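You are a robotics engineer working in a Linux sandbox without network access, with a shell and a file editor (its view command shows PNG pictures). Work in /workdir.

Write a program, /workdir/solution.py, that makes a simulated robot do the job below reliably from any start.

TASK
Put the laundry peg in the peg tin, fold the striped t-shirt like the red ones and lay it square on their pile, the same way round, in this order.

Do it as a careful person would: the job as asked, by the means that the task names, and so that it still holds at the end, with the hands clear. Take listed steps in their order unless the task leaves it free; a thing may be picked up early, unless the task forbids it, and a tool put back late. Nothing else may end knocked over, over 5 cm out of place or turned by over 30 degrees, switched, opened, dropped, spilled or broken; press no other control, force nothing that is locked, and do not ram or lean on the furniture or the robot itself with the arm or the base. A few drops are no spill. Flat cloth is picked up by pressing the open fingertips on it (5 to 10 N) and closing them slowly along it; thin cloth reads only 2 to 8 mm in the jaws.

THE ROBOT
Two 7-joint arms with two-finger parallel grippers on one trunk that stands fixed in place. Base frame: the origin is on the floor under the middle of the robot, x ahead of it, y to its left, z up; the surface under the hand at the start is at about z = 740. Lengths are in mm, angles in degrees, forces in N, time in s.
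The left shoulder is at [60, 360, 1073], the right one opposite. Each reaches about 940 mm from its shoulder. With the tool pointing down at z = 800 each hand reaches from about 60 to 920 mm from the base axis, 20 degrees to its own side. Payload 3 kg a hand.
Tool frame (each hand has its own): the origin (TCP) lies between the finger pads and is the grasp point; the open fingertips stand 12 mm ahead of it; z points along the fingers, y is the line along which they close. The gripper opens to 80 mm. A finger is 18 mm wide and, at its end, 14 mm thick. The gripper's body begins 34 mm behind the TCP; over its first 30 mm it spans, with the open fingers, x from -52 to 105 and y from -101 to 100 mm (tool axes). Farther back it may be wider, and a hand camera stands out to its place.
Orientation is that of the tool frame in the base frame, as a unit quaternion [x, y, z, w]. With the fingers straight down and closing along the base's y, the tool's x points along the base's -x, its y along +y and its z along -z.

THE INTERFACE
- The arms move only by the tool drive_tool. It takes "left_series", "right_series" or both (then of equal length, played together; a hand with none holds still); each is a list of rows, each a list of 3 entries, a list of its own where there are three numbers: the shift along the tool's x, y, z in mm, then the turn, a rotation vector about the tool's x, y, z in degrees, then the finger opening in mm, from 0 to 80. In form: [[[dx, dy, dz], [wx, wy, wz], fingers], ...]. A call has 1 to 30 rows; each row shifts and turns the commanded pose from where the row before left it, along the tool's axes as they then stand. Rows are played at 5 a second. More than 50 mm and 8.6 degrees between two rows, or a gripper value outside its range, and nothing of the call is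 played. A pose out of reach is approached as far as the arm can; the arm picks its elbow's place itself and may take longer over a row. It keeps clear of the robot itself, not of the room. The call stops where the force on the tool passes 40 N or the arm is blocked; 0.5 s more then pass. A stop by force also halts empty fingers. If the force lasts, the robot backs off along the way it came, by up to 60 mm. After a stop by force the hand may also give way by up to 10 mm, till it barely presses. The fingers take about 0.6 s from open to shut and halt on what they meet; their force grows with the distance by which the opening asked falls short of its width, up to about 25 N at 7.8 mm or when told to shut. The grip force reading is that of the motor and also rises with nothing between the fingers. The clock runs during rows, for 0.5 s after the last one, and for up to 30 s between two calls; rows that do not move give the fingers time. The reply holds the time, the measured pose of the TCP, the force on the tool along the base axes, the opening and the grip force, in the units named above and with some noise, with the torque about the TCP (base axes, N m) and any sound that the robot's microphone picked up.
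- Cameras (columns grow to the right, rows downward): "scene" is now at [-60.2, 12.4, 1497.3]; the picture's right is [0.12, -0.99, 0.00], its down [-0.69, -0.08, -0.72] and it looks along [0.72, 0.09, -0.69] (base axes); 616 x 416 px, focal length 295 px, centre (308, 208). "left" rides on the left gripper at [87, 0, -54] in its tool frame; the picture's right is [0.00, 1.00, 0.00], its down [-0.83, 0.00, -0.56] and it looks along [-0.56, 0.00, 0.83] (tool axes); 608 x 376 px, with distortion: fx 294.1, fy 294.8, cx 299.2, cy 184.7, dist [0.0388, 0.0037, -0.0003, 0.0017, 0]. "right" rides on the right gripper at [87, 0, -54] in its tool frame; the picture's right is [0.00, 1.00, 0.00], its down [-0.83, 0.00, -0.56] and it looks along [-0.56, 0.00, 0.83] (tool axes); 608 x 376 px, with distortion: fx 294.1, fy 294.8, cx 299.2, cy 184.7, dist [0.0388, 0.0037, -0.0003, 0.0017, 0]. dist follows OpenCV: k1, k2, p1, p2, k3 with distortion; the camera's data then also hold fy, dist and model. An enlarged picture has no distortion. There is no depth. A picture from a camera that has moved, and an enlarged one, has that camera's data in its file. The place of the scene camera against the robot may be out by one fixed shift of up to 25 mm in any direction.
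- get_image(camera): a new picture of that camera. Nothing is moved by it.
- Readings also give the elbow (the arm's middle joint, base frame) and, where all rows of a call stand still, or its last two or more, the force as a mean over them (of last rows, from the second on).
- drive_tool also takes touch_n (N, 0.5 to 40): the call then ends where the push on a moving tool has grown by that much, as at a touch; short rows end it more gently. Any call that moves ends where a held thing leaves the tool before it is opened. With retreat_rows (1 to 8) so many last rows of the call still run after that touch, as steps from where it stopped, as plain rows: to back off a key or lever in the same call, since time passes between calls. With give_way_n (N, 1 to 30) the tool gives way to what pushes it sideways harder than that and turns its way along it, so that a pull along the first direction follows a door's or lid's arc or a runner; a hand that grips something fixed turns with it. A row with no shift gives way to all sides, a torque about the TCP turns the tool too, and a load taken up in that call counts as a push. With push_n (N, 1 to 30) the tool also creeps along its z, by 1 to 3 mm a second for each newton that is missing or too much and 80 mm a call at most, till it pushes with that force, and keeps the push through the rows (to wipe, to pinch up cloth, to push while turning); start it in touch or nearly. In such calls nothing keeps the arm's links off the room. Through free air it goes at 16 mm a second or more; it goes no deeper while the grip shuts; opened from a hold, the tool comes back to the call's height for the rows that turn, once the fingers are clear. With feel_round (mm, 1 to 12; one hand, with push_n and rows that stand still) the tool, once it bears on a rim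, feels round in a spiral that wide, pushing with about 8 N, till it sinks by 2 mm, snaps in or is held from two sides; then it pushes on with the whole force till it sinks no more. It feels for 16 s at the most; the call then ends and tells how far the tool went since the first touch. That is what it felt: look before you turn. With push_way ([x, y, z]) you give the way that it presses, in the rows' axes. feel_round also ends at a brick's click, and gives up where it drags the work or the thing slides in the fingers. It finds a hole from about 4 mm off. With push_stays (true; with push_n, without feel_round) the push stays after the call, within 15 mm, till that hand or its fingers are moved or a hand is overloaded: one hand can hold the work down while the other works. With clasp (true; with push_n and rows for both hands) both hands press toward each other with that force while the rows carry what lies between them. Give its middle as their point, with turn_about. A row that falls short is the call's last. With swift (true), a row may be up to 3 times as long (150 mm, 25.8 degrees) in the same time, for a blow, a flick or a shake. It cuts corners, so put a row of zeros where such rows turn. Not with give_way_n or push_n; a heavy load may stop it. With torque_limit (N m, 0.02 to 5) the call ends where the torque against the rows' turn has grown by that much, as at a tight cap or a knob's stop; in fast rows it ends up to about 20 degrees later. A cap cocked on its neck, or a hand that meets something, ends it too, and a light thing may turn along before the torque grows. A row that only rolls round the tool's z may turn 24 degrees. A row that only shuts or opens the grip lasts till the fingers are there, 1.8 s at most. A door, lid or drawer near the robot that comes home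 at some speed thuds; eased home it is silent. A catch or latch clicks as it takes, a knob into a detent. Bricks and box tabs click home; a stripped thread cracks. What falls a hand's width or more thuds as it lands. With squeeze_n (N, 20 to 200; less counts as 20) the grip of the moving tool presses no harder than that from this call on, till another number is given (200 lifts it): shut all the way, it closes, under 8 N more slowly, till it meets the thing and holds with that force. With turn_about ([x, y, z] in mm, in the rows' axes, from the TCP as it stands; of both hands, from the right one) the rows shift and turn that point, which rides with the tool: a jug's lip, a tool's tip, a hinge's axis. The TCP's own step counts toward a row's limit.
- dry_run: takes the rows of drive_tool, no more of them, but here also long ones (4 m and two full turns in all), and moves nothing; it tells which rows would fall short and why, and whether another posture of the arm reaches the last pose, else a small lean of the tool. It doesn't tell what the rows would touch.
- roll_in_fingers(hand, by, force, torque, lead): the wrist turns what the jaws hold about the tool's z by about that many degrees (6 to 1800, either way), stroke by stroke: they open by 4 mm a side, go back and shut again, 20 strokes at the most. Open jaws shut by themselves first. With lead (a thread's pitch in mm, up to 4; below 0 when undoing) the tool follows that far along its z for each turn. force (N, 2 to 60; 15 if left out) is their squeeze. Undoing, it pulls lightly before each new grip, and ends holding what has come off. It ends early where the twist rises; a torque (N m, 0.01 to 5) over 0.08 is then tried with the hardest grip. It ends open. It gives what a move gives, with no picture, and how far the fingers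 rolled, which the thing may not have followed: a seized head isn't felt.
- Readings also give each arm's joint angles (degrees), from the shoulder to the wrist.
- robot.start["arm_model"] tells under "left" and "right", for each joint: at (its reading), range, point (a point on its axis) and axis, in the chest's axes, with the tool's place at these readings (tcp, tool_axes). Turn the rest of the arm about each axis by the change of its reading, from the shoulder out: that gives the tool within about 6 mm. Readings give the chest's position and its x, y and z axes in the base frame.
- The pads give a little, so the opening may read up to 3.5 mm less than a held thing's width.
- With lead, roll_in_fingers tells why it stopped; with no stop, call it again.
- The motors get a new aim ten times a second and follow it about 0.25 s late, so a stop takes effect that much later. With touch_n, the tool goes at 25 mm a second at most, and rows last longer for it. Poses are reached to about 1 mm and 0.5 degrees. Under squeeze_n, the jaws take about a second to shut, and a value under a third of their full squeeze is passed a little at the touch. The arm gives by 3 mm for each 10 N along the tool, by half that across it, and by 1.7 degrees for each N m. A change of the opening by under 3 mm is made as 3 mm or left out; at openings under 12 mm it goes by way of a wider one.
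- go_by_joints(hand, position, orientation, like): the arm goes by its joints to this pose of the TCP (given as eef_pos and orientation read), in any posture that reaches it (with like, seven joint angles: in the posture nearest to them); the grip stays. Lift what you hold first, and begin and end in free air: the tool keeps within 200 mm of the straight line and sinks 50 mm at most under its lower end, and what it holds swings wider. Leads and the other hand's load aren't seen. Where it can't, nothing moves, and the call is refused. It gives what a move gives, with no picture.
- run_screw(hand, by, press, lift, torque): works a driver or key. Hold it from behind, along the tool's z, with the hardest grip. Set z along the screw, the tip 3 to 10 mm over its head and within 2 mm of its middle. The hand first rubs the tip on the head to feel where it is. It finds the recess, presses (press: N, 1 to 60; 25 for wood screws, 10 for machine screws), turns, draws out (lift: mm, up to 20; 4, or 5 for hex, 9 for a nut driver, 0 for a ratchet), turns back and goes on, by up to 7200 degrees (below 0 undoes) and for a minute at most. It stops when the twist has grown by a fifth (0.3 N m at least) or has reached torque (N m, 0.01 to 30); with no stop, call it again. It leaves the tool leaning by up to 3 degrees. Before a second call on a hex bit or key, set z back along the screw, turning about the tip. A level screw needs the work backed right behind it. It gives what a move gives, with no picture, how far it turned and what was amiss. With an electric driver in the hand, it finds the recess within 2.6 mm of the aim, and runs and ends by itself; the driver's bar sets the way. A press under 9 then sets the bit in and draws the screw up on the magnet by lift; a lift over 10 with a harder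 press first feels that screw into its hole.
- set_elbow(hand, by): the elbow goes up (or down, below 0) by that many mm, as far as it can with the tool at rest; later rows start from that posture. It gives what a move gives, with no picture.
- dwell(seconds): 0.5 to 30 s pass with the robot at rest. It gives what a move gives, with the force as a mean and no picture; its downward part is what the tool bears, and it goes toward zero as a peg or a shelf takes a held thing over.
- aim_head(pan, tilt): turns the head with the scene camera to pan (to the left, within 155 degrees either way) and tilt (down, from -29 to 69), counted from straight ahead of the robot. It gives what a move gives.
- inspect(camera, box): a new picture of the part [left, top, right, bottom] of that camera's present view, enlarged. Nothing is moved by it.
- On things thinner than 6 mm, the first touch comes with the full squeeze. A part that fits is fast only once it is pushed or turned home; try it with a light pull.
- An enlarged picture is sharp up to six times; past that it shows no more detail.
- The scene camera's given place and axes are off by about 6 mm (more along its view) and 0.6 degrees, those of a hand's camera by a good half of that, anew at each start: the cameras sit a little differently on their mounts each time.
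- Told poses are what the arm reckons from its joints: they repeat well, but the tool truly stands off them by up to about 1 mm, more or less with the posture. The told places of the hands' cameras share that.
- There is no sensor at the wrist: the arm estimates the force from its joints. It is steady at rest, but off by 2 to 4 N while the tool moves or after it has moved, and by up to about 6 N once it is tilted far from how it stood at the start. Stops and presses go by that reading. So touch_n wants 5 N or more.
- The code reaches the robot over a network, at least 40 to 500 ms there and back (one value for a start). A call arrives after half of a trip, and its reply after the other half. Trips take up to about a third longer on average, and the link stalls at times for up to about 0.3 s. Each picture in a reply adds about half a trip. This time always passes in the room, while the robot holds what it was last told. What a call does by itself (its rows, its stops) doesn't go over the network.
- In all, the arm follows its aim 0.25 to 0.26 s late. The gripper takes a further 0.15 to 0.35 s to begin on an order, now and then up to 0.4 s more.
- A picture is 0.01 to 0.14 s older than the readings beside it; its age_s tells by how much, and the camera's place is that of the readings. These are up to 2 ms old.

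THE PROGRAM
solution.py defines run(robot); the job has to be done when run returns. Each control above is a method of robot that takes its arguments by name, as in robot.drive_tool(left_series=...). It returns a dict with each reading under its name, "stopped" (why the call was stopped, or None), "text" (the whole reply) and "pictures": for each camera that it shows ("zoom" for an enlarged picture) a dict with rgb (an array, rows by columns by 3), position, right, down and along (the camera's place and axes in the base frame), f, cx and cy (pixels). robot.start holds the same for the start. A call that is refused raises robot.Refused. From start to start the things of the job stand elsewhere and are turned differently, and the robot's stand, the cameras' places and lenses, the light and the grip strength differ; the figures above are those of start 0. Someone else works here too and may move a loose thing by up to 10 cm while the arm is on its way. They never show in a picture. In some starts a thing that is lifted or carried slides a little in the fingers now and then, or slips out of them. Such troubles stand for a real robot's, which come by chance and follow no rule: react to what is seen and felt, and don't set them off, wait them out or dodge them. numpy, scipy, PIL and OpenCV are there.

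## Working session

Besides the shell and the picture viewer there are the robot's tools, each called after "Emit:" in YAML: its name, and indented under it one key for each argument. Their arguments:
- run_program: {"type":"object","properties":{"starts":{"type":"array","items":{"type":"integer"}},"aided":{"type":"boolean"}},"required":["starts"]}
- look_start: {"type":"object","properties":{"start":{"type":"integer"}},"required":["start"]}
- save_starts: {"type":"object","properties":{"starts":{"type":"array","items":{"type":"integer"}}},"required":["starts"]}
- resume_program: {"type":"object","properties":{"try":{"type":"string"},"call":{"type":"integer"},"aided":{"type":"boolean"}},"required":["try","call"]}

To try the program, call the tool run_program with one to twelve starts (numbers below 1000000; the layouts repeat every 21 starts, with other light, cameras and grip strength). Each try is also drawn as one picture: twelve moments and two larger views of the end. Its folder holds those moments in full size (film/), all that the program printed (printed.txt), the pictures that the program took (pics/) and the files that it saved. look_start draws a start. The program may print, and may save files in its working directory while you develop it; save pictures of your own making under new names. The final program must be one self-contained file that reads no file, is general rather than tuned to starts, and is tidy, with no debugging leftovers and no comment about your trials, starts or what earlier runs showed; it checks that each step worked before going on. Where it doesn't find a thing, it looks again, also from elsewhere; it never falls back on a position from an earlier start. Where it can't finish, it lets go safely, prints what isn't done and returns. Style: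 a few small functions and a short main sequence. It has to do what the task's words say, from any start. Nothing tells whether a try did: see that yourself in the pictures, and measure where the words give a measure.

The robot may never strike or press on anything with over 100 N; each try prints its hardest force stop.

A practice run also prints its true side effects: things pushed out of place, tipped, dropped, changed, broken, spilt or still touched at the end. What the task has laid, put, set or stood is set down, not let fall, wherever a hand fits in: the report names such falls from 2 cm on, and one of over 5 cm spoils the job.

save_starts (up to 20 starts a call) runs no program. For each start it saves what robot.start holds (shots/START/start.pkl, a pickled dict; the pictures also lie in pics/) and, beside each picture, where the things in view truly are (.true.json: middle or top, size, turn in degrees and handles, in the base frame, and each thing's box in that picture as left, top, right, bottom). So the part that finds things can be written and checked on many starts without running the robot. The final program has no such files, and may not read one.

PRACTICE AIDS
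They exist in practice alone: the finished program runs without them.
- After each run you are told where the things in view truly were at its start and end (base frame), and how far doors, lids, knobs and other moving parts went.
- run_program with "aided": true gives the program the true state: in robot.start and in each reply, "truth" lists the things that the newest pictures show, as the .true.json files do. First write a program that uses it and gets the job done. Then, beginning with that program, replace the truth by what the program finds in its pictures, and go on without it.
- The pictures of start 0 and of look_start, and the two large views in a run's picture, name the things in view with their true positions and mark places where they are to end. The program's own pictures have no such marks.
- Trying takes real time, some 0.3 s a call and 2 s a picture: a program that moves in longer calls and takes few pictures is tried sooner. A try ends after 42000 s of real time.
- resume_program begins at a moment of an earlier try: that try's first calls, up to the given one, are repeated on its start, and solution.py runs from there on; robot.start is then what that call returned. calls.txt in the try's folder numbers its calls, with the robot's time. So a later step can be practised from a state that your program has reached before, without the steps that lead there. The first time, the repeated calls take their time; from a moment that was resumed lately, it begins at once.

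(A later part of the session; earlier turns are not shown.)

View /workdir/pics/m.png

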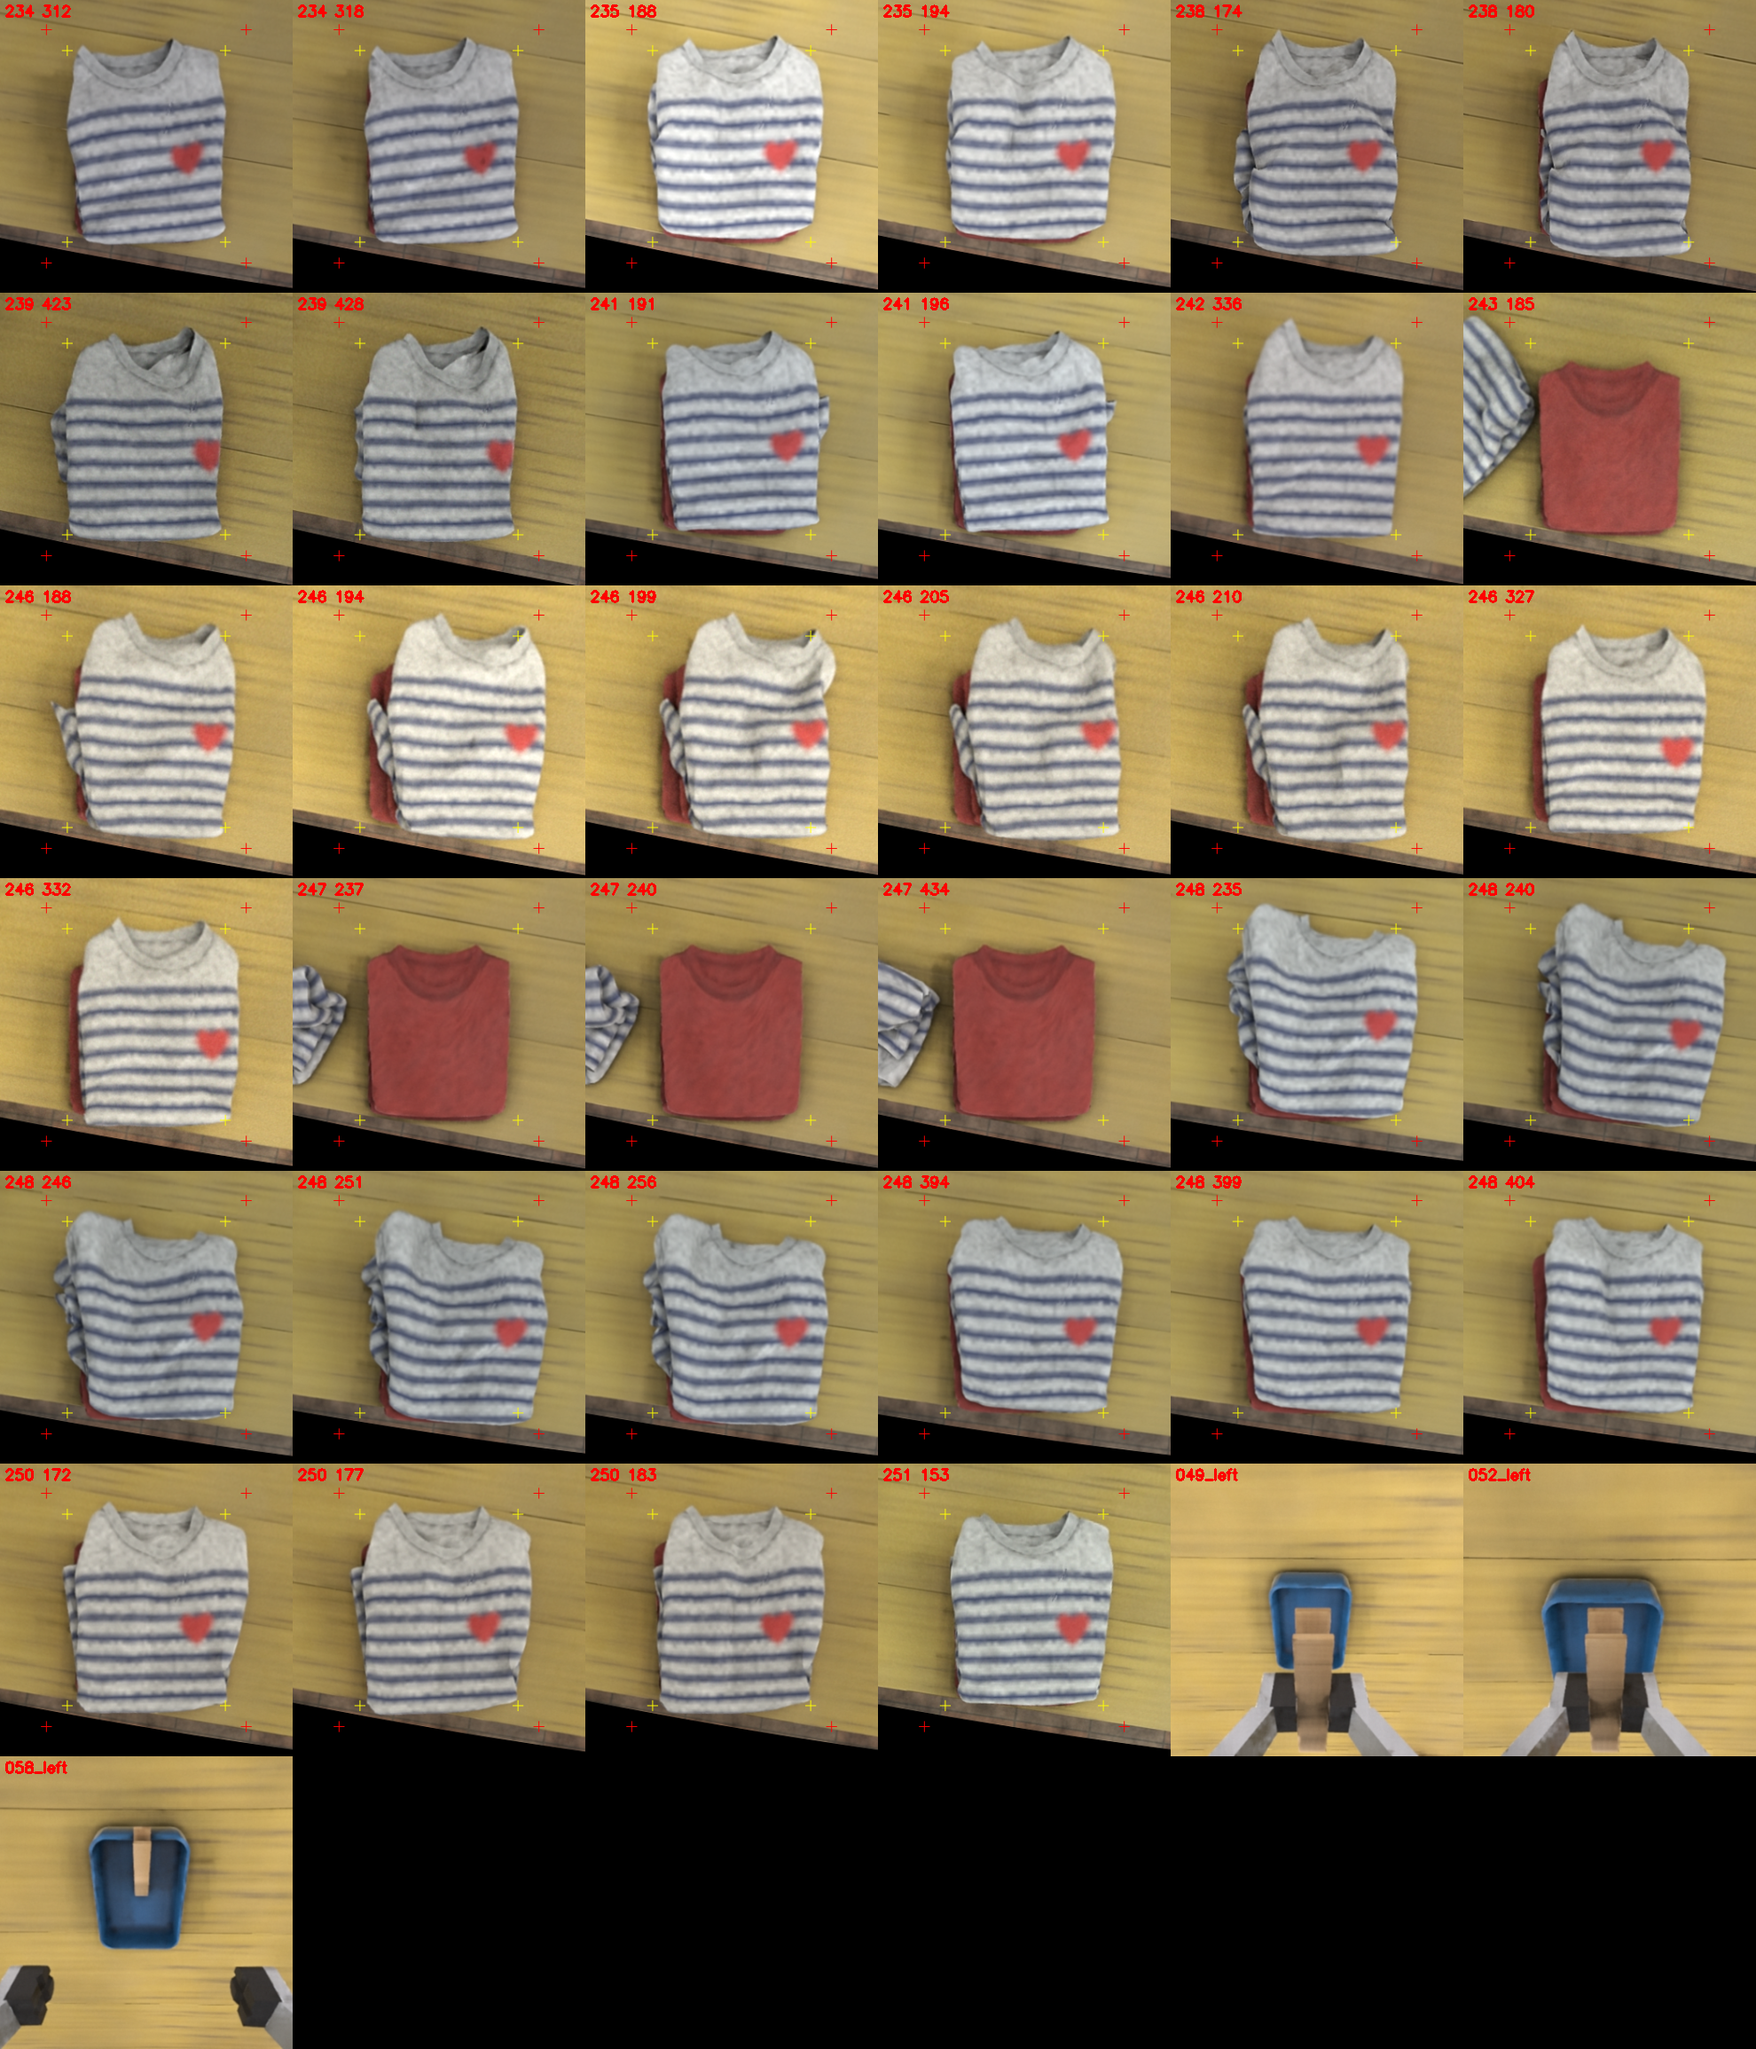

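```bash
cd /workdir; wc -l src/*.py; cat src/a_head.py; cat src/b_see.py
```

```text
   56 src/a_head.py
  348 src/b_see.py
  216 src/c_move.py
  684 src/d_job.py
 1304 total
"""Put the peg in the tin, then fold the striped t-shirt and lay it on the pile of red ones.

Lengths are in mm and angles in degrees, in the robot's base frame. Places on the shirt are
given as (u, v): u across from its centre line, v from the hem toward the collar. The shirt is
folded lying across the table with its collar to the left, so u grows away from the robot.
"""
from collections import namedtuple

import cv2
import numpy as np
from scipy.spatial.transform import Rotation

TABLE = 740.0                      # height of the table top
TIPS = 12.0                        # the fingertips stand this far ahead of the TCP
SIDE = {'left': 1, 'right': -1}
OTHER = {'left': 'right', 'right': 'left'}
CAMERA = np.array([87.0, 0.0, -54.0])
HALF_OUTLINE = [(0, 0), (160, 0), (158, 252), (203, 246), (247, 325), (147, 385), (45, 424), (0, 412)]
OUTLINE = np.array(HALF_OUTLINE + [(-u, v) for u, v in HALF_OUTLINE[-2:0:-1]], float)
LENGTH, YOKE = 424.0, 320.0        # the shirt is plain from the yoke to the collar
CORNERS = {'hem': np.array([160.0, 0.0]), 'sleeve': np.array([247.0, 325.0])}
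POINTING = {'hem': np.array([0.707, -0.707]), 'sleeve': np.array([0.975, 0.222])}
FOLDED = (229.0, 189.0)            # length and width of a folded shirt
PILE_TOP = TABLE + 42
GRIPS = {'hem': np.array([137.0, 18.0]), 'sleeve': np.array([175.0, 348.0])}      # where one side is held
PARTS = {'left': 'sleeve', 'right': 'hem'}
CREASE = 90.0                      # the u at which the sides are folded in
APART = 150.0                      # how near to each other the hands can work
MISFIT = 0.43                      # a picture of the hanging shirt that is explained worse isn't trusted
PATIENCE = 1100.0                  # seconds after which nothing is begun anew


class Trouble(Exception):
    """A step did not work."""


class Slip(Trouble):
    """A hand that should hold something is empty."""


def unit(v):
    return np.asarray(v, float) / (np.linalg.norm(v) + 1e-9)


def heading(v):
    return np.degrees(np.arctan2(v[1], v[0]))


def way(angle):
    return np.array([np.cos(np.radians(angle)), np.sin(np.radians(angle))])


def wrap(angle, period=360):
    return (angle + period / 2) % period - period / 2


# ---------------------------------------------------------------- seeing

def project(picture, points):
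    d = np.asarray(points, float) - picture['position']
    depth = np.maximum(d @ picture['along'], 1.0)
    x, y = d @ picture['right'] / depth, d @ picture['down'] / depth
    if 'dist' in picture:
        k1, k2, p1, p2, _ = picture['dist']
        r2 = x * x + y * y
        gain = 1 + k1 * r2 + k2 * r2 * r2
        x, y = (x * gain + 2 * p1 * x * y + p2 * (r2 + 2 * x * x),
                y * gain + p1 * (r2 + 2 * y * y) + 2 * p2 * x * y)
    return picture['cx'] + picture['f'] * x, picture['cy'] + picture.get('fy', picture['f']) * y


def disc(size):
    return cv2.getStructuringElement(cv2.MORPH_ELLIPSE, (size, size))


def morph(mask, how, size):
    return cv2.morphologyEx(mask.astype(np.uint8), how, disc(size)) > 0


def blur(image, sigma):
    return cv2.GaussianBlur(image.astype(np.float32), (0, 0), sigma)


def distance_to(view, mask):
    return np.minimum(cv2.distanceTransform((~mask).astype(np.uint8), cv2.DIST_L2, 3), 9999) * view.res


class View:
    """A picture redrawn on a level plane (or on an upright one, with x as the height), and its colours."""

    def __init__(self, picture, low, high, level, res=2.0, upright=False):
        self.low, self.res, self.level, self.eye = np.array(low, float), res, level, np.array(picture['position'])
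        self.x, self.y = np.meshgrid(np.arange(low[0], high[0], res), np.arange(low[1], high[1], res), indexing='ij')
        plane = [self.x, self.y, np.full_like(self.x, level)]
        col, row = project(picture, np.stack(plane[::-1] if upright else plane, -1))
        rows, cols = picture['rgb'].shape[:2]
        self.seen = (col > 1) & (col < cols - 2) & (row > 1) & (row < rows - 2)
        if 'dist' in picture:
            self.seen &= (row < 258) | (np.abs(col - 300) < 70)       # the open fingers hide the rest
        self.rgb = cv2.remap(picture['rgb'], col.astype(np.float32), row.astype(np.float32), cv2.INTER_LINEAR)
        bright = np.log(blur(self.rgb, 1.2 / res) + 4)
        red, blue = bright[..., 0] - bright[..., 1], bright[..., 2] - bright[..., 1]
        wood = self.seen & (blue < -0.3) & (red < 0.33)
        if wood.sum() < 200:
            raise Trouble('the table is not in view')
        burnt = self.rgb[..., 0] > 248          # what is over-exposed loses some of its red
        red = np.where(wood & burnt, np.maximum(red, 0.13), red)
        red, blue = red - np.median(red[wood]), blue - np.median(blue[wood])
        self.light = bright[..., 1]
        self.table = self.seen & (blue < 0.12) & (np.abs(red) < 0.12)
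        self.red = self.seen & (blue > 0.2) & (red > 0.3 - 0.1 * burnt)
        self.top = self.seen & self.hull(morph(self.table | self.red, cv2.MORPH_OPEN, self.size(24)))
        x, y = self.points(self.top | morph(self.table, cv2.MORPH_OPEN, self.size(14))).T
        near = upright | ((self.x < x.max() + 60) & (self.y > y.min() - 60) & (self.y < y.max() + 60))
        self.cloth = self.seen & near & (blue > 0.29) & (red < -0.045) & (red > -0.42)
        self.blue = self.top & (blue > 0.5) & (red < -0.42)
        self.beige = self.top & (blue > 0.14) & (blue < 0.42) & (red > -0.07) & (red < 0.13)

    def hull(self, mask):
        corners = [cv2.findNonZero(blob.astype(np.uint8)) for blob in self.blobs(mask, 6000)]
        if not corners:
            raise Trouble('the table is not in view')
        return cv2.fillConvexPoly(np.zeros(mask.shape, np.uint8), cv2.convexHull(np.vstack(corners)), 1) > 0

    def points(self, mask):
        return np.stack([self.x[mask], self.y[mask]], -1)

    def pixels(self, points):
        return (np.asarray(points) - self.low) / self.res

    def at(self, image, points):
        index = np.clip(np.rint(self.pixels(points)).astype(int), 0, np.array(image.shape[:2]) - 1)
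        return image[index[..., 0], index[..., 1]]

    def footprint(self, mask, below):
        """What is left of a thick thing's mask without its sides, which reach this far below the view's level."""
        gain = (self.eye[2] - self.level) / (self.eye[2] - self.level + below)
        return mask & self.at(mask, self.eye[:2] + gain * (np.stack([self.x, self.y], -1) - self.eye[:2]))

    def size(self, mm):
        return int(mm / self.res) // 2 * 2 + 1

    def blobs(self, mask, least):
        """The mask's connected parts of at least this area, the largest first, with their holes filled."""
        contours, _ = cv2.findContours(mask.astype(np.uint8), cv2.RETR_EXTERNAL, cv2.CHAIN_APPROX_SIMPLE)
        contours = sorted(contours, key=cv2.contourArea, reverse=True)
        return [cv2.drawContours(np.zeros(mask.shape, np.uint8), [c], -1, 1, -1) > 0
                for c in contours if cv2.contourArea(c) * self.res ** 2 >= least]

    def shirt(self, allowed=True):
        mask = self.cloth & allowed & ~morph(self.blue, cv2.MORPH_DILATE, self.size(8))
        mask = morph(morph(mask, cv2.MORPH_CLOSE, self.size(6)), cv2.MORPH_OPEN, self.size(10))
        stripes = np.abs(self.stripes(mask)) > 0.5
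        found = [b for b in self.blobs(mask, 1500) if (b & stripes).sum() > 0.15 * b.sum()]
        if not found:
            raise Trouble('the striped t-shirt is not in view')
        return found[0]

    def stripes(self, mask):
        """Per pixel a complex number: 0 on plain cloth, else of size 1 at twice the heading across the stripes."""
        inner = morph(mask, cv2.MORPH_ERODE, self.size(10))
        along_x, along_y = np.gradient(blur(self.light, 2 / self.res), self.res)
        twice = inner * (along_x + 1j * along_y) ** 2
        sigma = 9 / self.res
        mean = (blur(twice.real, sigma) + 1j * blur(twice.imag, sigma)) / (blur(inner, sigma) + 0.05)
        return mask * mean / np.maximum(np.abs(mean), 0.0008)


Box = namedtuple('Box', 'centre length width angle')


def box_round(points):
    """The smallest rectangle round the points; angle is the heading of its long side."""
    centre, (a, b), angle = cv2.minAreaRect(points.astype(np.float32))
    return Box(np.array(centre), max(a, b), min(a, b), wrap(angle if a >= b else angle + 90, 180))


def larger_things(view):
    return morph(view.cloth & ~view.beige, cv2.MORPH_OPEN, view.size(14)) | view.red | view.blue


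def find_peg(view):
    mask = view.beige & ~morph(larger_things(view) | ~view.top, cv2.MORPH_DILATE, view.size(8))
    mask = morph(morph(mask, cv2.MORPH_CLOSE, view.size(7)), cv2.MORPH_OPEN, view.size(7))
    for blob in view.blobs(mask, 400):
        box = box_round(view.points(blob))
        rim = morph(blob, cv2.MORPH_DILATE, view.size(24)) & ~morph(blob, cv2.MORPH_DILATE, view.size(10))
        if 55 < box.length < 115 and box.width < 42 and view.table[rim & view.top].mean() > 0.5:
            return box
    return None


def find_box(view, mask, length, width):
    """The patch of this colour that has about this size."""
    for blob in view.blobs(morph(mask, cv2.MORPH_CLOSE, view.size(8)), 0.5 * length * width):
        box = box_round(view.points(blob))
        if box.length < length + 90 and box.width < width + 90:
            return box
    return None


def find_edge(view):
    """How far ahead the table begins."""
    return float(np.percentile([view.x[column.argmax(), 0] for column in view.top.T if column.any()], 30))


class Lie:
    """How the flat shirt lies: where its hem's middle is and which way its collar points."""

    def __init__(self, origin, angle):
        self.origin, self.angle = np.array(origin, float), angle
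        self.axes = np.array([way(angle - 90), way(angle)])

    def place(self, own):
        return self.origin + np.asarray(own, float) @ self.axes

    def own(self, points):
        return (np.asarray(points) - self.origin) @ self.axes.T


def along_outline(corners, step=6.0):
    """Points along a chain of corners, and the unit normals there."""
    points, normals = [], []
    for a, b in zip(corners, corners[1:]):
        a, b = np.array(a, float), np.array(b, float)
        for share in np.arange(step / 2, np.linalg.norm(b - a), step):
            points.append(a + share * unit(b - a))
            normals.append(unit([b[1] - a[1], a[0] - b[0]]))
    return np.array(points), np.array(normals)


def rim_of(view, mask):
    """The mask's outline, where it is really seen against something else."""
    hidden = morph(~view.top, cv2.MORPH_DILATE, 5)
    return mask & ~morph(mask, cv2.MORPH_ERODE, 3) & ~hidden


def corner_lie(points, lie, part):
    """How the shirt lies, judging by its far hem corner or sleeve tip alone; lie is a rough guess."""
    out = POINTING[part] @ lie.axes
    tip = points[np.argmax(points @ out)]
    inner = points[np.linalg.norm(points - tip, axis=1) < 70].mean(0)
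    angle = lie.angle + np.clip(wrap(heading(tip - inner) - heading(out)), -25, 25)
    return Lie(tip + 3 * out - Lie((0, 0), angle).place(CORNERS[part]), angle)


def flatness(view, mask, lies):
    """How much of the far half's outline is where it should be, going by its two corners."""
    own = np.array(list(CORNERS.values()))
    seen = np.array([lies[part].place(corner) for part, corner in zip(CORNERS, own)])
    angle = 90 + heading(seen[1] - seen[0]) - heading(own[1] - own[0])
    lie = Lie(seen.mean(0) - Lie((0, 0), angle).place(own.mean(0)), wrap(angle))
    outline = lie.place(along_outline(HALF_OUTLINE[:-1])[0])
    return np.mean(view.at(distance_to(view, rim_of(view, mask)), outline) < 14)


def side_edge(own, rows, side):
    """How far these (u, v) reach to one side, in each row."""
    return np.array([(side * own[np.abs(own[:, 1] - row) < 5, 0]).max(initial=0) for row in rows])


def near_crease(points, guess):
    """How the shirt lies, judging by its folded near side, and by how much that crease is crooked."""
    rows = np.arange(40, 390, 20)
    edge = side_edge(guess.own(points), rows, -1)
    line = np.polyfit(rows, edge, 1)
    hem, collar = (guess.place([CREASE + 3 - np.polyval(line, row), row]) for row in (0, LENGTH))
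    lie = Lie(hem, heading(collar - hem))
    u, v = lie.own(points).T
    start = np.percentile(v[u < 20], 0.7)
    return Lie(lie.place([0, start]), lie.angle), np.abs(np.polyval(line, rows) - edge).max()


def neck_offset(own):
    """The u at which the top edge of these (u, v) looks most like a collar between two shoulders."""
    top, across = own[own[:, 1] > YOKE, ::-1], np.arange(-70, 72, 4.0)
    shape = np.interp(np.abs(across), [0, 30, 45, 147], [416, 418, 424, 385])

    def misfit(shift):
        gaps = side_edge(top, across + shift, 1) - shape
        return np.abs(gaps - np.polyval(np.polyfit(across, gaps, 1), across)).mean()
    return min(range(-40, 41, 4), key=misfit)


def outline_of(points, angle):
    """The rectangle round the partly folded shirt, whose length runs about this way."""
    lie = Lie((0, 0), angle + wrap(box_round(points).angle - angle, 90))
    low, high = np.percentile(lie.own(points), [0.3, 99.7], axis=0)
    return Box(lie.place((low + high) / 2), *(high - low)[::-1], lie.angle)


def middle_at(points, box, row):
    """The point halfway across the partly folded shirt, this far along from the middle of its outline."""
    lie = Lie(box.centre, box.angle)
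    u, v = lie.own(points).T
    return lie.place([np.percentile(u[np.abs(v - row) < 40], [2, 98]).mean(), row])


def bulge(points, box):
    """The most by which a part of the folded shirt sticks out of one of its sides."""
    own, rows = Lie(box.centre, box.angle).own(points), np.arange(15 - box.length / 2, box.length / 2 - 25, 8)
    return max(edge.max() - np.median(edge) for edge in (side_edge(own, rows, side) for side in (1, -1)))


def sticking_out(own):
    """Where these (u, v) stick out most at the pile's sides: the side, the row, how far they reach and how far they should."""
    rows, found = np.arange(-100, 105, 10), []
    for side in (1, -1):
        edge = side_edge(own, rows, side)
        weights = np.maximum(edge - edge.max() + 8, 0) * (np.abs(rows - rows[edge.argmax()]) < 45)
        line = np.clip(np.percentile(edge, 30), FOLDED[1] / 2 - 14, FOLDED[1] / 2 + 8)
        found.append((side, np.clip(np.average(rows, weights=weights), -80, 80), edge.max(), line))
    return max(found, key=lambda spot: spot[2] - spot[3])


def collar_heading(view, box):
    """Which end of the pile has the collar: its seam is dark and its neck is cut in."""
    u, v = Lie(box.centre, box.angle).own(np.stack([view.x, view.y], -1)).transpose(2, 0, 1)
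    dark = np.maximum(0, blur(view.light, 7) - blur(view.light, 1))
    signs = [dark[(np.abs(u) < 40) & (np.abs(end * v - 58) < 24)].mean()
             + 0.02 * np.mean(~view.red[(np.abs(u) < 30) & (np.abs(end * v - box.length / 2 + 8) < 5)]) for end in (1, -1)]
    return wrap(box.angle + 180 * (signs[1] > signs[0]))


def overhang(packet, pile):
    """The most by which a corner of the folded shirt's outline is off the pile's edges."""
    signs = np.array([(1, 1), (1, -1), (-1, 1), (-1, -1)]) / 2
    corners = Lie(packet.centre, packet.angle).place(signs * [packet.width, packet.length])
    return np.abs(Lie(pile.centre, pile.angle).own(corners) - signs * FOLDED[::-1]).max()


def shows_heart(view, mask):
    return any(blob.sum() * view.res ** 2 < 2500 for blob in view.blobs(view.red & mask, 100))


def farthest_tip(points, direction, inset=40, near=None):
    """A place to pinch just inside the part that reaches farthest in this direction, near a given place if any."""
    reach = points @ unit(direction)
    if near is not None:
        gaps = points - near
        reach -= 0.008 * (gaps @ way(heading(direction) + 90)) ** 2 + 999 * (np.linalg.norm(gaps, axis=1) > 110)
    return points[np.linalg.norm(points - points[np.argmax(reach)], axis=1) < inset].mean(0)


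def pattern_at(own):
    """What the shirt has at these (u, v): 0 nothing, 1 stripes, 2 plain cloth."""
    pattern = cv2.fillPoly(np.zeros((400, 400), np.uint8), [np.rint(OUTLINE[:, ::-1] / 5 + 200).astype(np.int32)], 1)
    index = np.clip(np.rint(own / 5 + 200).astype(int), 0, 399)
    return pattern[index[..., 0], index[..., 1]] * (1 + (own[..., 1] > YOKE))


class Hang:
    """The shirt as it hangs taut between the hands, doubled over the line from one grip to the other.

    Places on it are (s, d): s from the left hand toward the right one, d down from that line.
    """

    def __init__(self, view, left, span):
        mask, self.span = view.shirt(), span
        self.grid = np.stack(np.meshgrid(np.arange(10, span, 14.0), np.arange(40, 450, 14.0)), -1).reshape(-1, 2)
        pixels = left[[2, 1]] - self.grid[:, ::-1]
        self.stripes = view.at(view.stripes(mask), pixels)
        self.filled = view.at(mask, pixels)
        self.seen = self.filled & (view.at(view.top, pixels) | (np.abs(self.stripes) > 0.6))      # the wall is plain too
        self.front = shows_heart(view, mask)
        rim, normals = along_outline(np.vstack([OUTLINE, OUTLINE[:1]]), 25)
        spots = np.vstack([rim - 12 * normals, (rim - 55 * normals)[::2]])
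        pairs = np.array([(a, b) for a in spots[spots[:, 0] > 0] for b in spots])
        nudges = (np.indices((3, 3, 3, 3)).reshape(4, -1).T - 1).reshape(-1, 2, 2)
        for step in (12, 6, 0):
            pairs = pairs[np.abs(np.linalg.norm(pairs[:, 0] - pairs[:, 1], axis=1) - min(0.93 * span, 490)) < 35]
            misfits = self.misfits(pairs)
            pairs = (pairs[np.argsort(misfits)[:5], None] + step * nudges).reshape(-1, 2, 2)
        self.misfit, self.ends = misfits.min(), pairs[0]
        self.grips = dict(zip(SIDE, self.ends))
        self.depth = self.grid[self.seen, 1].max(initial=0)

    def own(self, ends, places, side):
        """The (u, v) that hang at these places, on one side of the line."""
        start, run = ends[..., 0, None, :], ends[..., 1, None, :] - ends[..., 0, None, :]
        across = side * run[..., ::-1] * [1, -1] * self.span / (run ** 2).sum(-1, keepdims=True)
        return start + places[:, :1] / self.span * run + places[:, 1:] * across

    def misfits(self, pairs):
        """For each pair of grips, the share of the picture that it doesn't explain."""
        kinds, costs = [], []
        for side in (1, -1):
            kinds.append(pattern_at(self.own(pairs, self.grid, side)))
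            run = (pairs[:, 1] - pairs[:, 0]) @ [-side, 1j]
            expected = (kinds[-1] == 1) * (run / np.abs(run))[:, None] ** 2
            costs.append(np.where(self.filled, 0.5 * np.abs(self.stripes - expected), 0.7))
        totals = [np.where(kinds[a] > 0, costs[a], np.where(kinds[b] > 0, costs[b], self.seen)).sum(1)
                  for a, b in ((0, 1), (1, 0))]
        return np.minimum(*totals) / max(self.seen.sum(), 1)

    def place(self, own):
        run = self.ends[1] - self.ends[0]
        across, along = Lie(self.ends[0], heading(run)).own(own)
        stretch = self.span / np.linalg.norm(run)
        return np.array([along * stretch, abs(across) / stretch])

    def layers(self, places):
        return sum((pattern_at(self.own(self.ends, places, side)) > 0).astype(int) for side in (1, -1))
```

```bash
cd /workdir; cat src/c_move.py
```

```text
# ---------------------------------------------------------------- moving

Aim = namedtuple('Aim', 'place turn opening', defaults=[None])


def shoulder(hand):
    return np.array([60.0, 360.0 * SIDE[hand], 1073.0])


def outward(hand, place):
    return heading(np.asarray(place)[:2] - shoulder(hand)[:2])


def tilt(lean, toward):
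    return Rotation.from_rotvec(lean * np.append(way(toward - 90), 0), degrees=True)


def upright(yaw, lean=0.0, toward=0.0):
    """Fingers down and closing across the heading yaw, then leant with their tips toward another heading."""
    return tilt(lean, toward) * Rotation.from_euler('z', yaw, degrees=True) * Rotation.from_quat([0, 1, 0, 0])


def stretch(hand, aim):
    """How far the wrist is from the shoulder; the arm is straight at about 715."""
    fingers = aim.turn.apply([0, 0, 1])
    d = aim.place - 207 * fingers - shoulder(hand)
    return np.hypot(d @ fingers, np.linalg.norm(d - (d @ fingers) * fingers) - 88)


def first_in_reach(hand, aims, limit):
    aims = list(aims)
    return next((a for a in aims if stretch(hand, a) < limit), None) or min(aims, key=lambda a: stretch(hand, a))


def in_air(hand, place, yaw, opening=None, most=75):
    """The hand at this place, leaning outward no more than the reach asks for."""
    place = np.array(place, float)
    return first_in_reach(hand, (Aim(place, upright(yaw, lean, outward(hand, place)), opening)
                                 for lean in range(0, most + 1, 3)), 690)


def on_table(hand, spot, yaw):
    """The hand with both fingertips level on the table: it turns off the yaw asked if leaning isn't enough."""
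    place, out = np.append(spot, TABLE + TIPS), outward(hand, spot)
    yaws = [out + np.clip(wrap(yaw - out), -limit, limit) for limit in range(180, -1, -10)]
    return first_in_reach(hand, (Aim(place, upright(yaw, lean, yaw + np.clip(wrap(out - yaw), -10, 10)))
                                 for yaw in yaws for lean in range(0, 21, 2)), 704)


def leaning_out(hand, place, turn, least=0.0, opening=None):
    """The hand at this place and turned like this, then leant outward as far as the reach asks for."""
    return first_in_reach(hand, (Aim(place, tilt(lean, outward(hand, place)) * turn, opening)
                                 for lean in np.arange(least, 76, 2)), 702)


def side_by_side(places):
    """Both hands close together, the right one farther out, leaning so that their wrists keep clear of each other."""
    left, right = places['left'], places['right']
    axis, duck, dodge = heading(right - left), np.clip((left[2] - 830) / 5, 0, 15), np.clip((left[1] + 40) / 130, 0, 1)
    near = leaning_out('left', left, upright(axis - 30, 20, axis - 30), duck)
    far = [Aim(right, upright(axis, lean, axis)) for lean in range(-20, 0, 2)] + [leaning_out('right', right, upright(axis))]
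    return {'right': first_in_reach('right', far, 702),
            'left': near._replace(turn=tilt(-20 * dodge, 90) * tilt(5 * dodge, 0) * near.turn)}


def along_crease(far, places, lean=0.0, opening=None):
    """Both hands square to the crease between them and leaning about it, with their cameras outward."""
    axis = heading(places[far] - places[OTHER[far]])
    turns = {far: upright(axis + 180), OTHER[far]: upright(axis, 20, axis)}
    return {hand: leaning_out(hand, place, tilt(lean, axis - 90) * turns[hand], 0, opening) for hand, place in places.items()}


def farthest_x(hand, y, radius):
    return shoulder(hand)[0] + np.sqrt(radius ** 2 - (y - shoulder(hand)[1]) ** 2)


def raised(aim, by, opening=None):
    return Aim(aim.place + [0, 0, by], aim.turn, opening)


def looking_at(hand, spot, height, yaw=0.0):
    """The hand with its camera this high over the table and looking down at the spot."""
    def aim(lean):
        turn = upright(yaw, -lean, yaw)
        ray = turn.apply([-0.40, 0, 0.92])
        return Aim(np.append(spot, TABLE) + ray * height / ray[2] - turn.apply(CAMERA), turn, 80)
    return first_in_reach(hand, map(aim, np.arange(min(15, (height - 170) / 20), -31, -3)), 690)


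def between(start, end, step):
    """The aims of the hands, row by row, on their straight way from start to end."""
    shift = {hand: end[hand].place - start[hand].place for hand in end}
    turn = {hand: (start[hand].turn.inv() * end[hand].turn).as_rotvec(degrees=True) for hand in end}
    swing = 17.0 if step > 50 else 8.4
    count = int(max(max(np.linalg.norm(shift[hand]) / step, np.linalg.norm(turn[hand]) / swing) for hand in end)) + 1
    return [{hand: Aim(start[hand].place + share * shift[hand],
                       start[hand].turn * Rotation.from_rotvec(share * turn[hand], degrees=True), end[hand].opening)
             for hand in end} for share in np.arange(1, count + 1) / count]


class Arms:
    def __init__(self, robot):
        self.robot, self.readings = robot, dict(robot.start)
        self.opening = {hand: 80.0 for hand in SIDE}
        self.camera = robot.start['pictures']['scene']
        self.newest = 'left'           # the hand that pinched last

    def call(self, control, **arguments):
        reply = getattr(self.robot, control)(**arguments)
        self.readings.update(reply)
        return reply

    def now(self, hand):
        return Aim(np.array(self.readings[hand + '_eef_pos']), Rotation.from_quat(self.readings[hand + '_orientation']))

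    def width(self, hand):
        return self.readings[hand + '_width']

    def holds(self, hand):
        return self.opening[hand] == 0 and self.width(hand) > 0.9 and self.readings[hand + '_grasp_force'] > 1.2

    def late(self, needed=0):
        return self.readings['time_s'] + needed > PATIENCE

    def holding(self):
        return [hand for hand in SIDE if self.holds(hand)]

    def play(self, stations, **options):
        """One call that takes the hands to these stations, a row for each. Returns why it was stopped, if it was."""
        series = {}
        for hand in stations[0]:
            aims = [self.now(hand)] + [station[hand] for station in stations]
            series[hand + '_series'] = [[at.turn.inv().apply(to.place - at.place).tolist(),
                                         (at.turn.inv() * to.turn).as_rotvec(degrees=True).tolist(), to.opening]
                                        for at, to in zip(aims, aims[1:])]
        return self.call('drive_tool', **series, **options)['stopped']

    def move(self, paths, step=47.0, rest=0, **options):
        """Take the hands together through their aims. Returns whether a touch that was asked for ended it."""
        paths = {hand: [path] if isinstance(path, Aim) else path for hand, path in paths.items()}
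        todo = [{hand: self.now(hand) for hand in paths}]
        for leg in range(max(map(len, paths.values())) + rest):
            aims = {hand: path[min(leg, len(path) - 1)] for hand, path in paths.items()}
            self.opening.update({hand: float(aim.opening) for hand, aim in aims.items() if aim.opening is not None})
            todo += between(todo[-1], {hand: aim._replace(opening=self.opening[hand]) for hand, aim in aims.items()}, step)
        if step > 50:
            options['swift'] = True
        del todo[0]
        while todo:
            stopped = self.play((between({h: self.now(h) for h in paths}, todo[0], step) + todo[1:])[:30], **options)
            if stopped and 'touch_n' in options and 'asked' in stopped:
                return True
            if stopped:
                raise (Slip if 'held thing left' in stopped else Trouble)(stopped)
            gaps = [sum(np.linalg.norm(aims[h].place - self.now(h).place) for h in paths) for aims in todo[:30]]
            cut_short = len(paths) > 1 and 'push_n' not in options and gaps[-1] > 14      # one arm waited for the other
            del todo[:np.argmin(gaps) + 1 if cut_short else 30]
        return False

    def travel(self, paths):
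        """A brisk move through free air."""
        self.move(paths, step=95.0, rest=1)

    def carry(self, paths, **options):
        """A move that checks that every hand that was shut still holds something afterwards."""
        touched = self.move(paths, **options)
        if any(self.opening[hand] == 0 and not self.holds(hand) for hand in paths):
            raise Slip('it slipped out of the fingers')
        return touched

    def pinch(self, aims, opening, height, inward=None):
        """Press the open fingertips on cloth that is this high at most, and shut them along it.

        At an edge, the finger that is farther inward stays where it is. A hand that misses tries once more.
        """
        inward = {hand: np.append(inward[hand] if inward else (0, 0), 0) for hand in aims}
        for approach in ((65, 65, 25, 0), (20, 20, 0)):
            self.move({hand: [raised(aim, height + z, opening) for z in approach] for hand, aim in aims.items()},
                      step=95, squeeze_n=200)
            paths = {hand: [self.now(hand)] * (3 + int(height / 2.6)) for hand in aims}
            self.move({hand: path + [Aim(path[0].place + opening / 2 * inward[hand], path[0].turn, 0)]
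                       for hand, path in paths.items()}, push_n=7)
            weak = [hand for hand in aims if self.readings[hand + '_grasp_force'] < 15]
            if weak:                    # the slow closing has halted on the first fold
                self.move({hand: self.now(hand) for hand in weak}, squeeze_n=20)
            self.newest = list(aims)[-1]
            aims = {hand: aim._replace(place=aim.place + 4 * inward[hand]) for hand, aim in aims.items() if not self.holds(hand)}
            opening += 10
            if not aims:
                return
        raise Slip('the fingers took no cloth')

    def unwind(self, hand, aim):
        """Go there with the elbow up again, if it has drifted to where it gets in the other arm's way."""
        if np.abs(self.readings[hand + '_joint angles'][2:5:2]).max() > 25:
            try:
                self.call('go_by_joints', hand=hand, position=aim.place.tolist(), orientation=aim.turn.as_quat().tolist(),
                          like=[-26, -35, 0, 150, 0, 60, -26])
            except self.robot.Refused:
                pass

    def picture(self, camera):
        return self.call('get_image', camera=camera)['pictures'][camera]

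    def turn_head(self, pan, tilt):
        self.call('aim_head', pan=pan, tilt=tilt)
        self.camera = self.picture('scene')

    def scene(self, corners):
        """The scene camera's enlarged picture of the room between these points."""
        col, row = project(self.camera, corners)
        rows, cols = self.camera['rgb'].shape[:2]
        box = np.clip([col.min(), row.min(), col.max(), row.max()], 0, [cols, rows] * 2)
        return self.call('inspect', camera='scene', box=box.astype(int).tolist())['pictures']['zoom']
```

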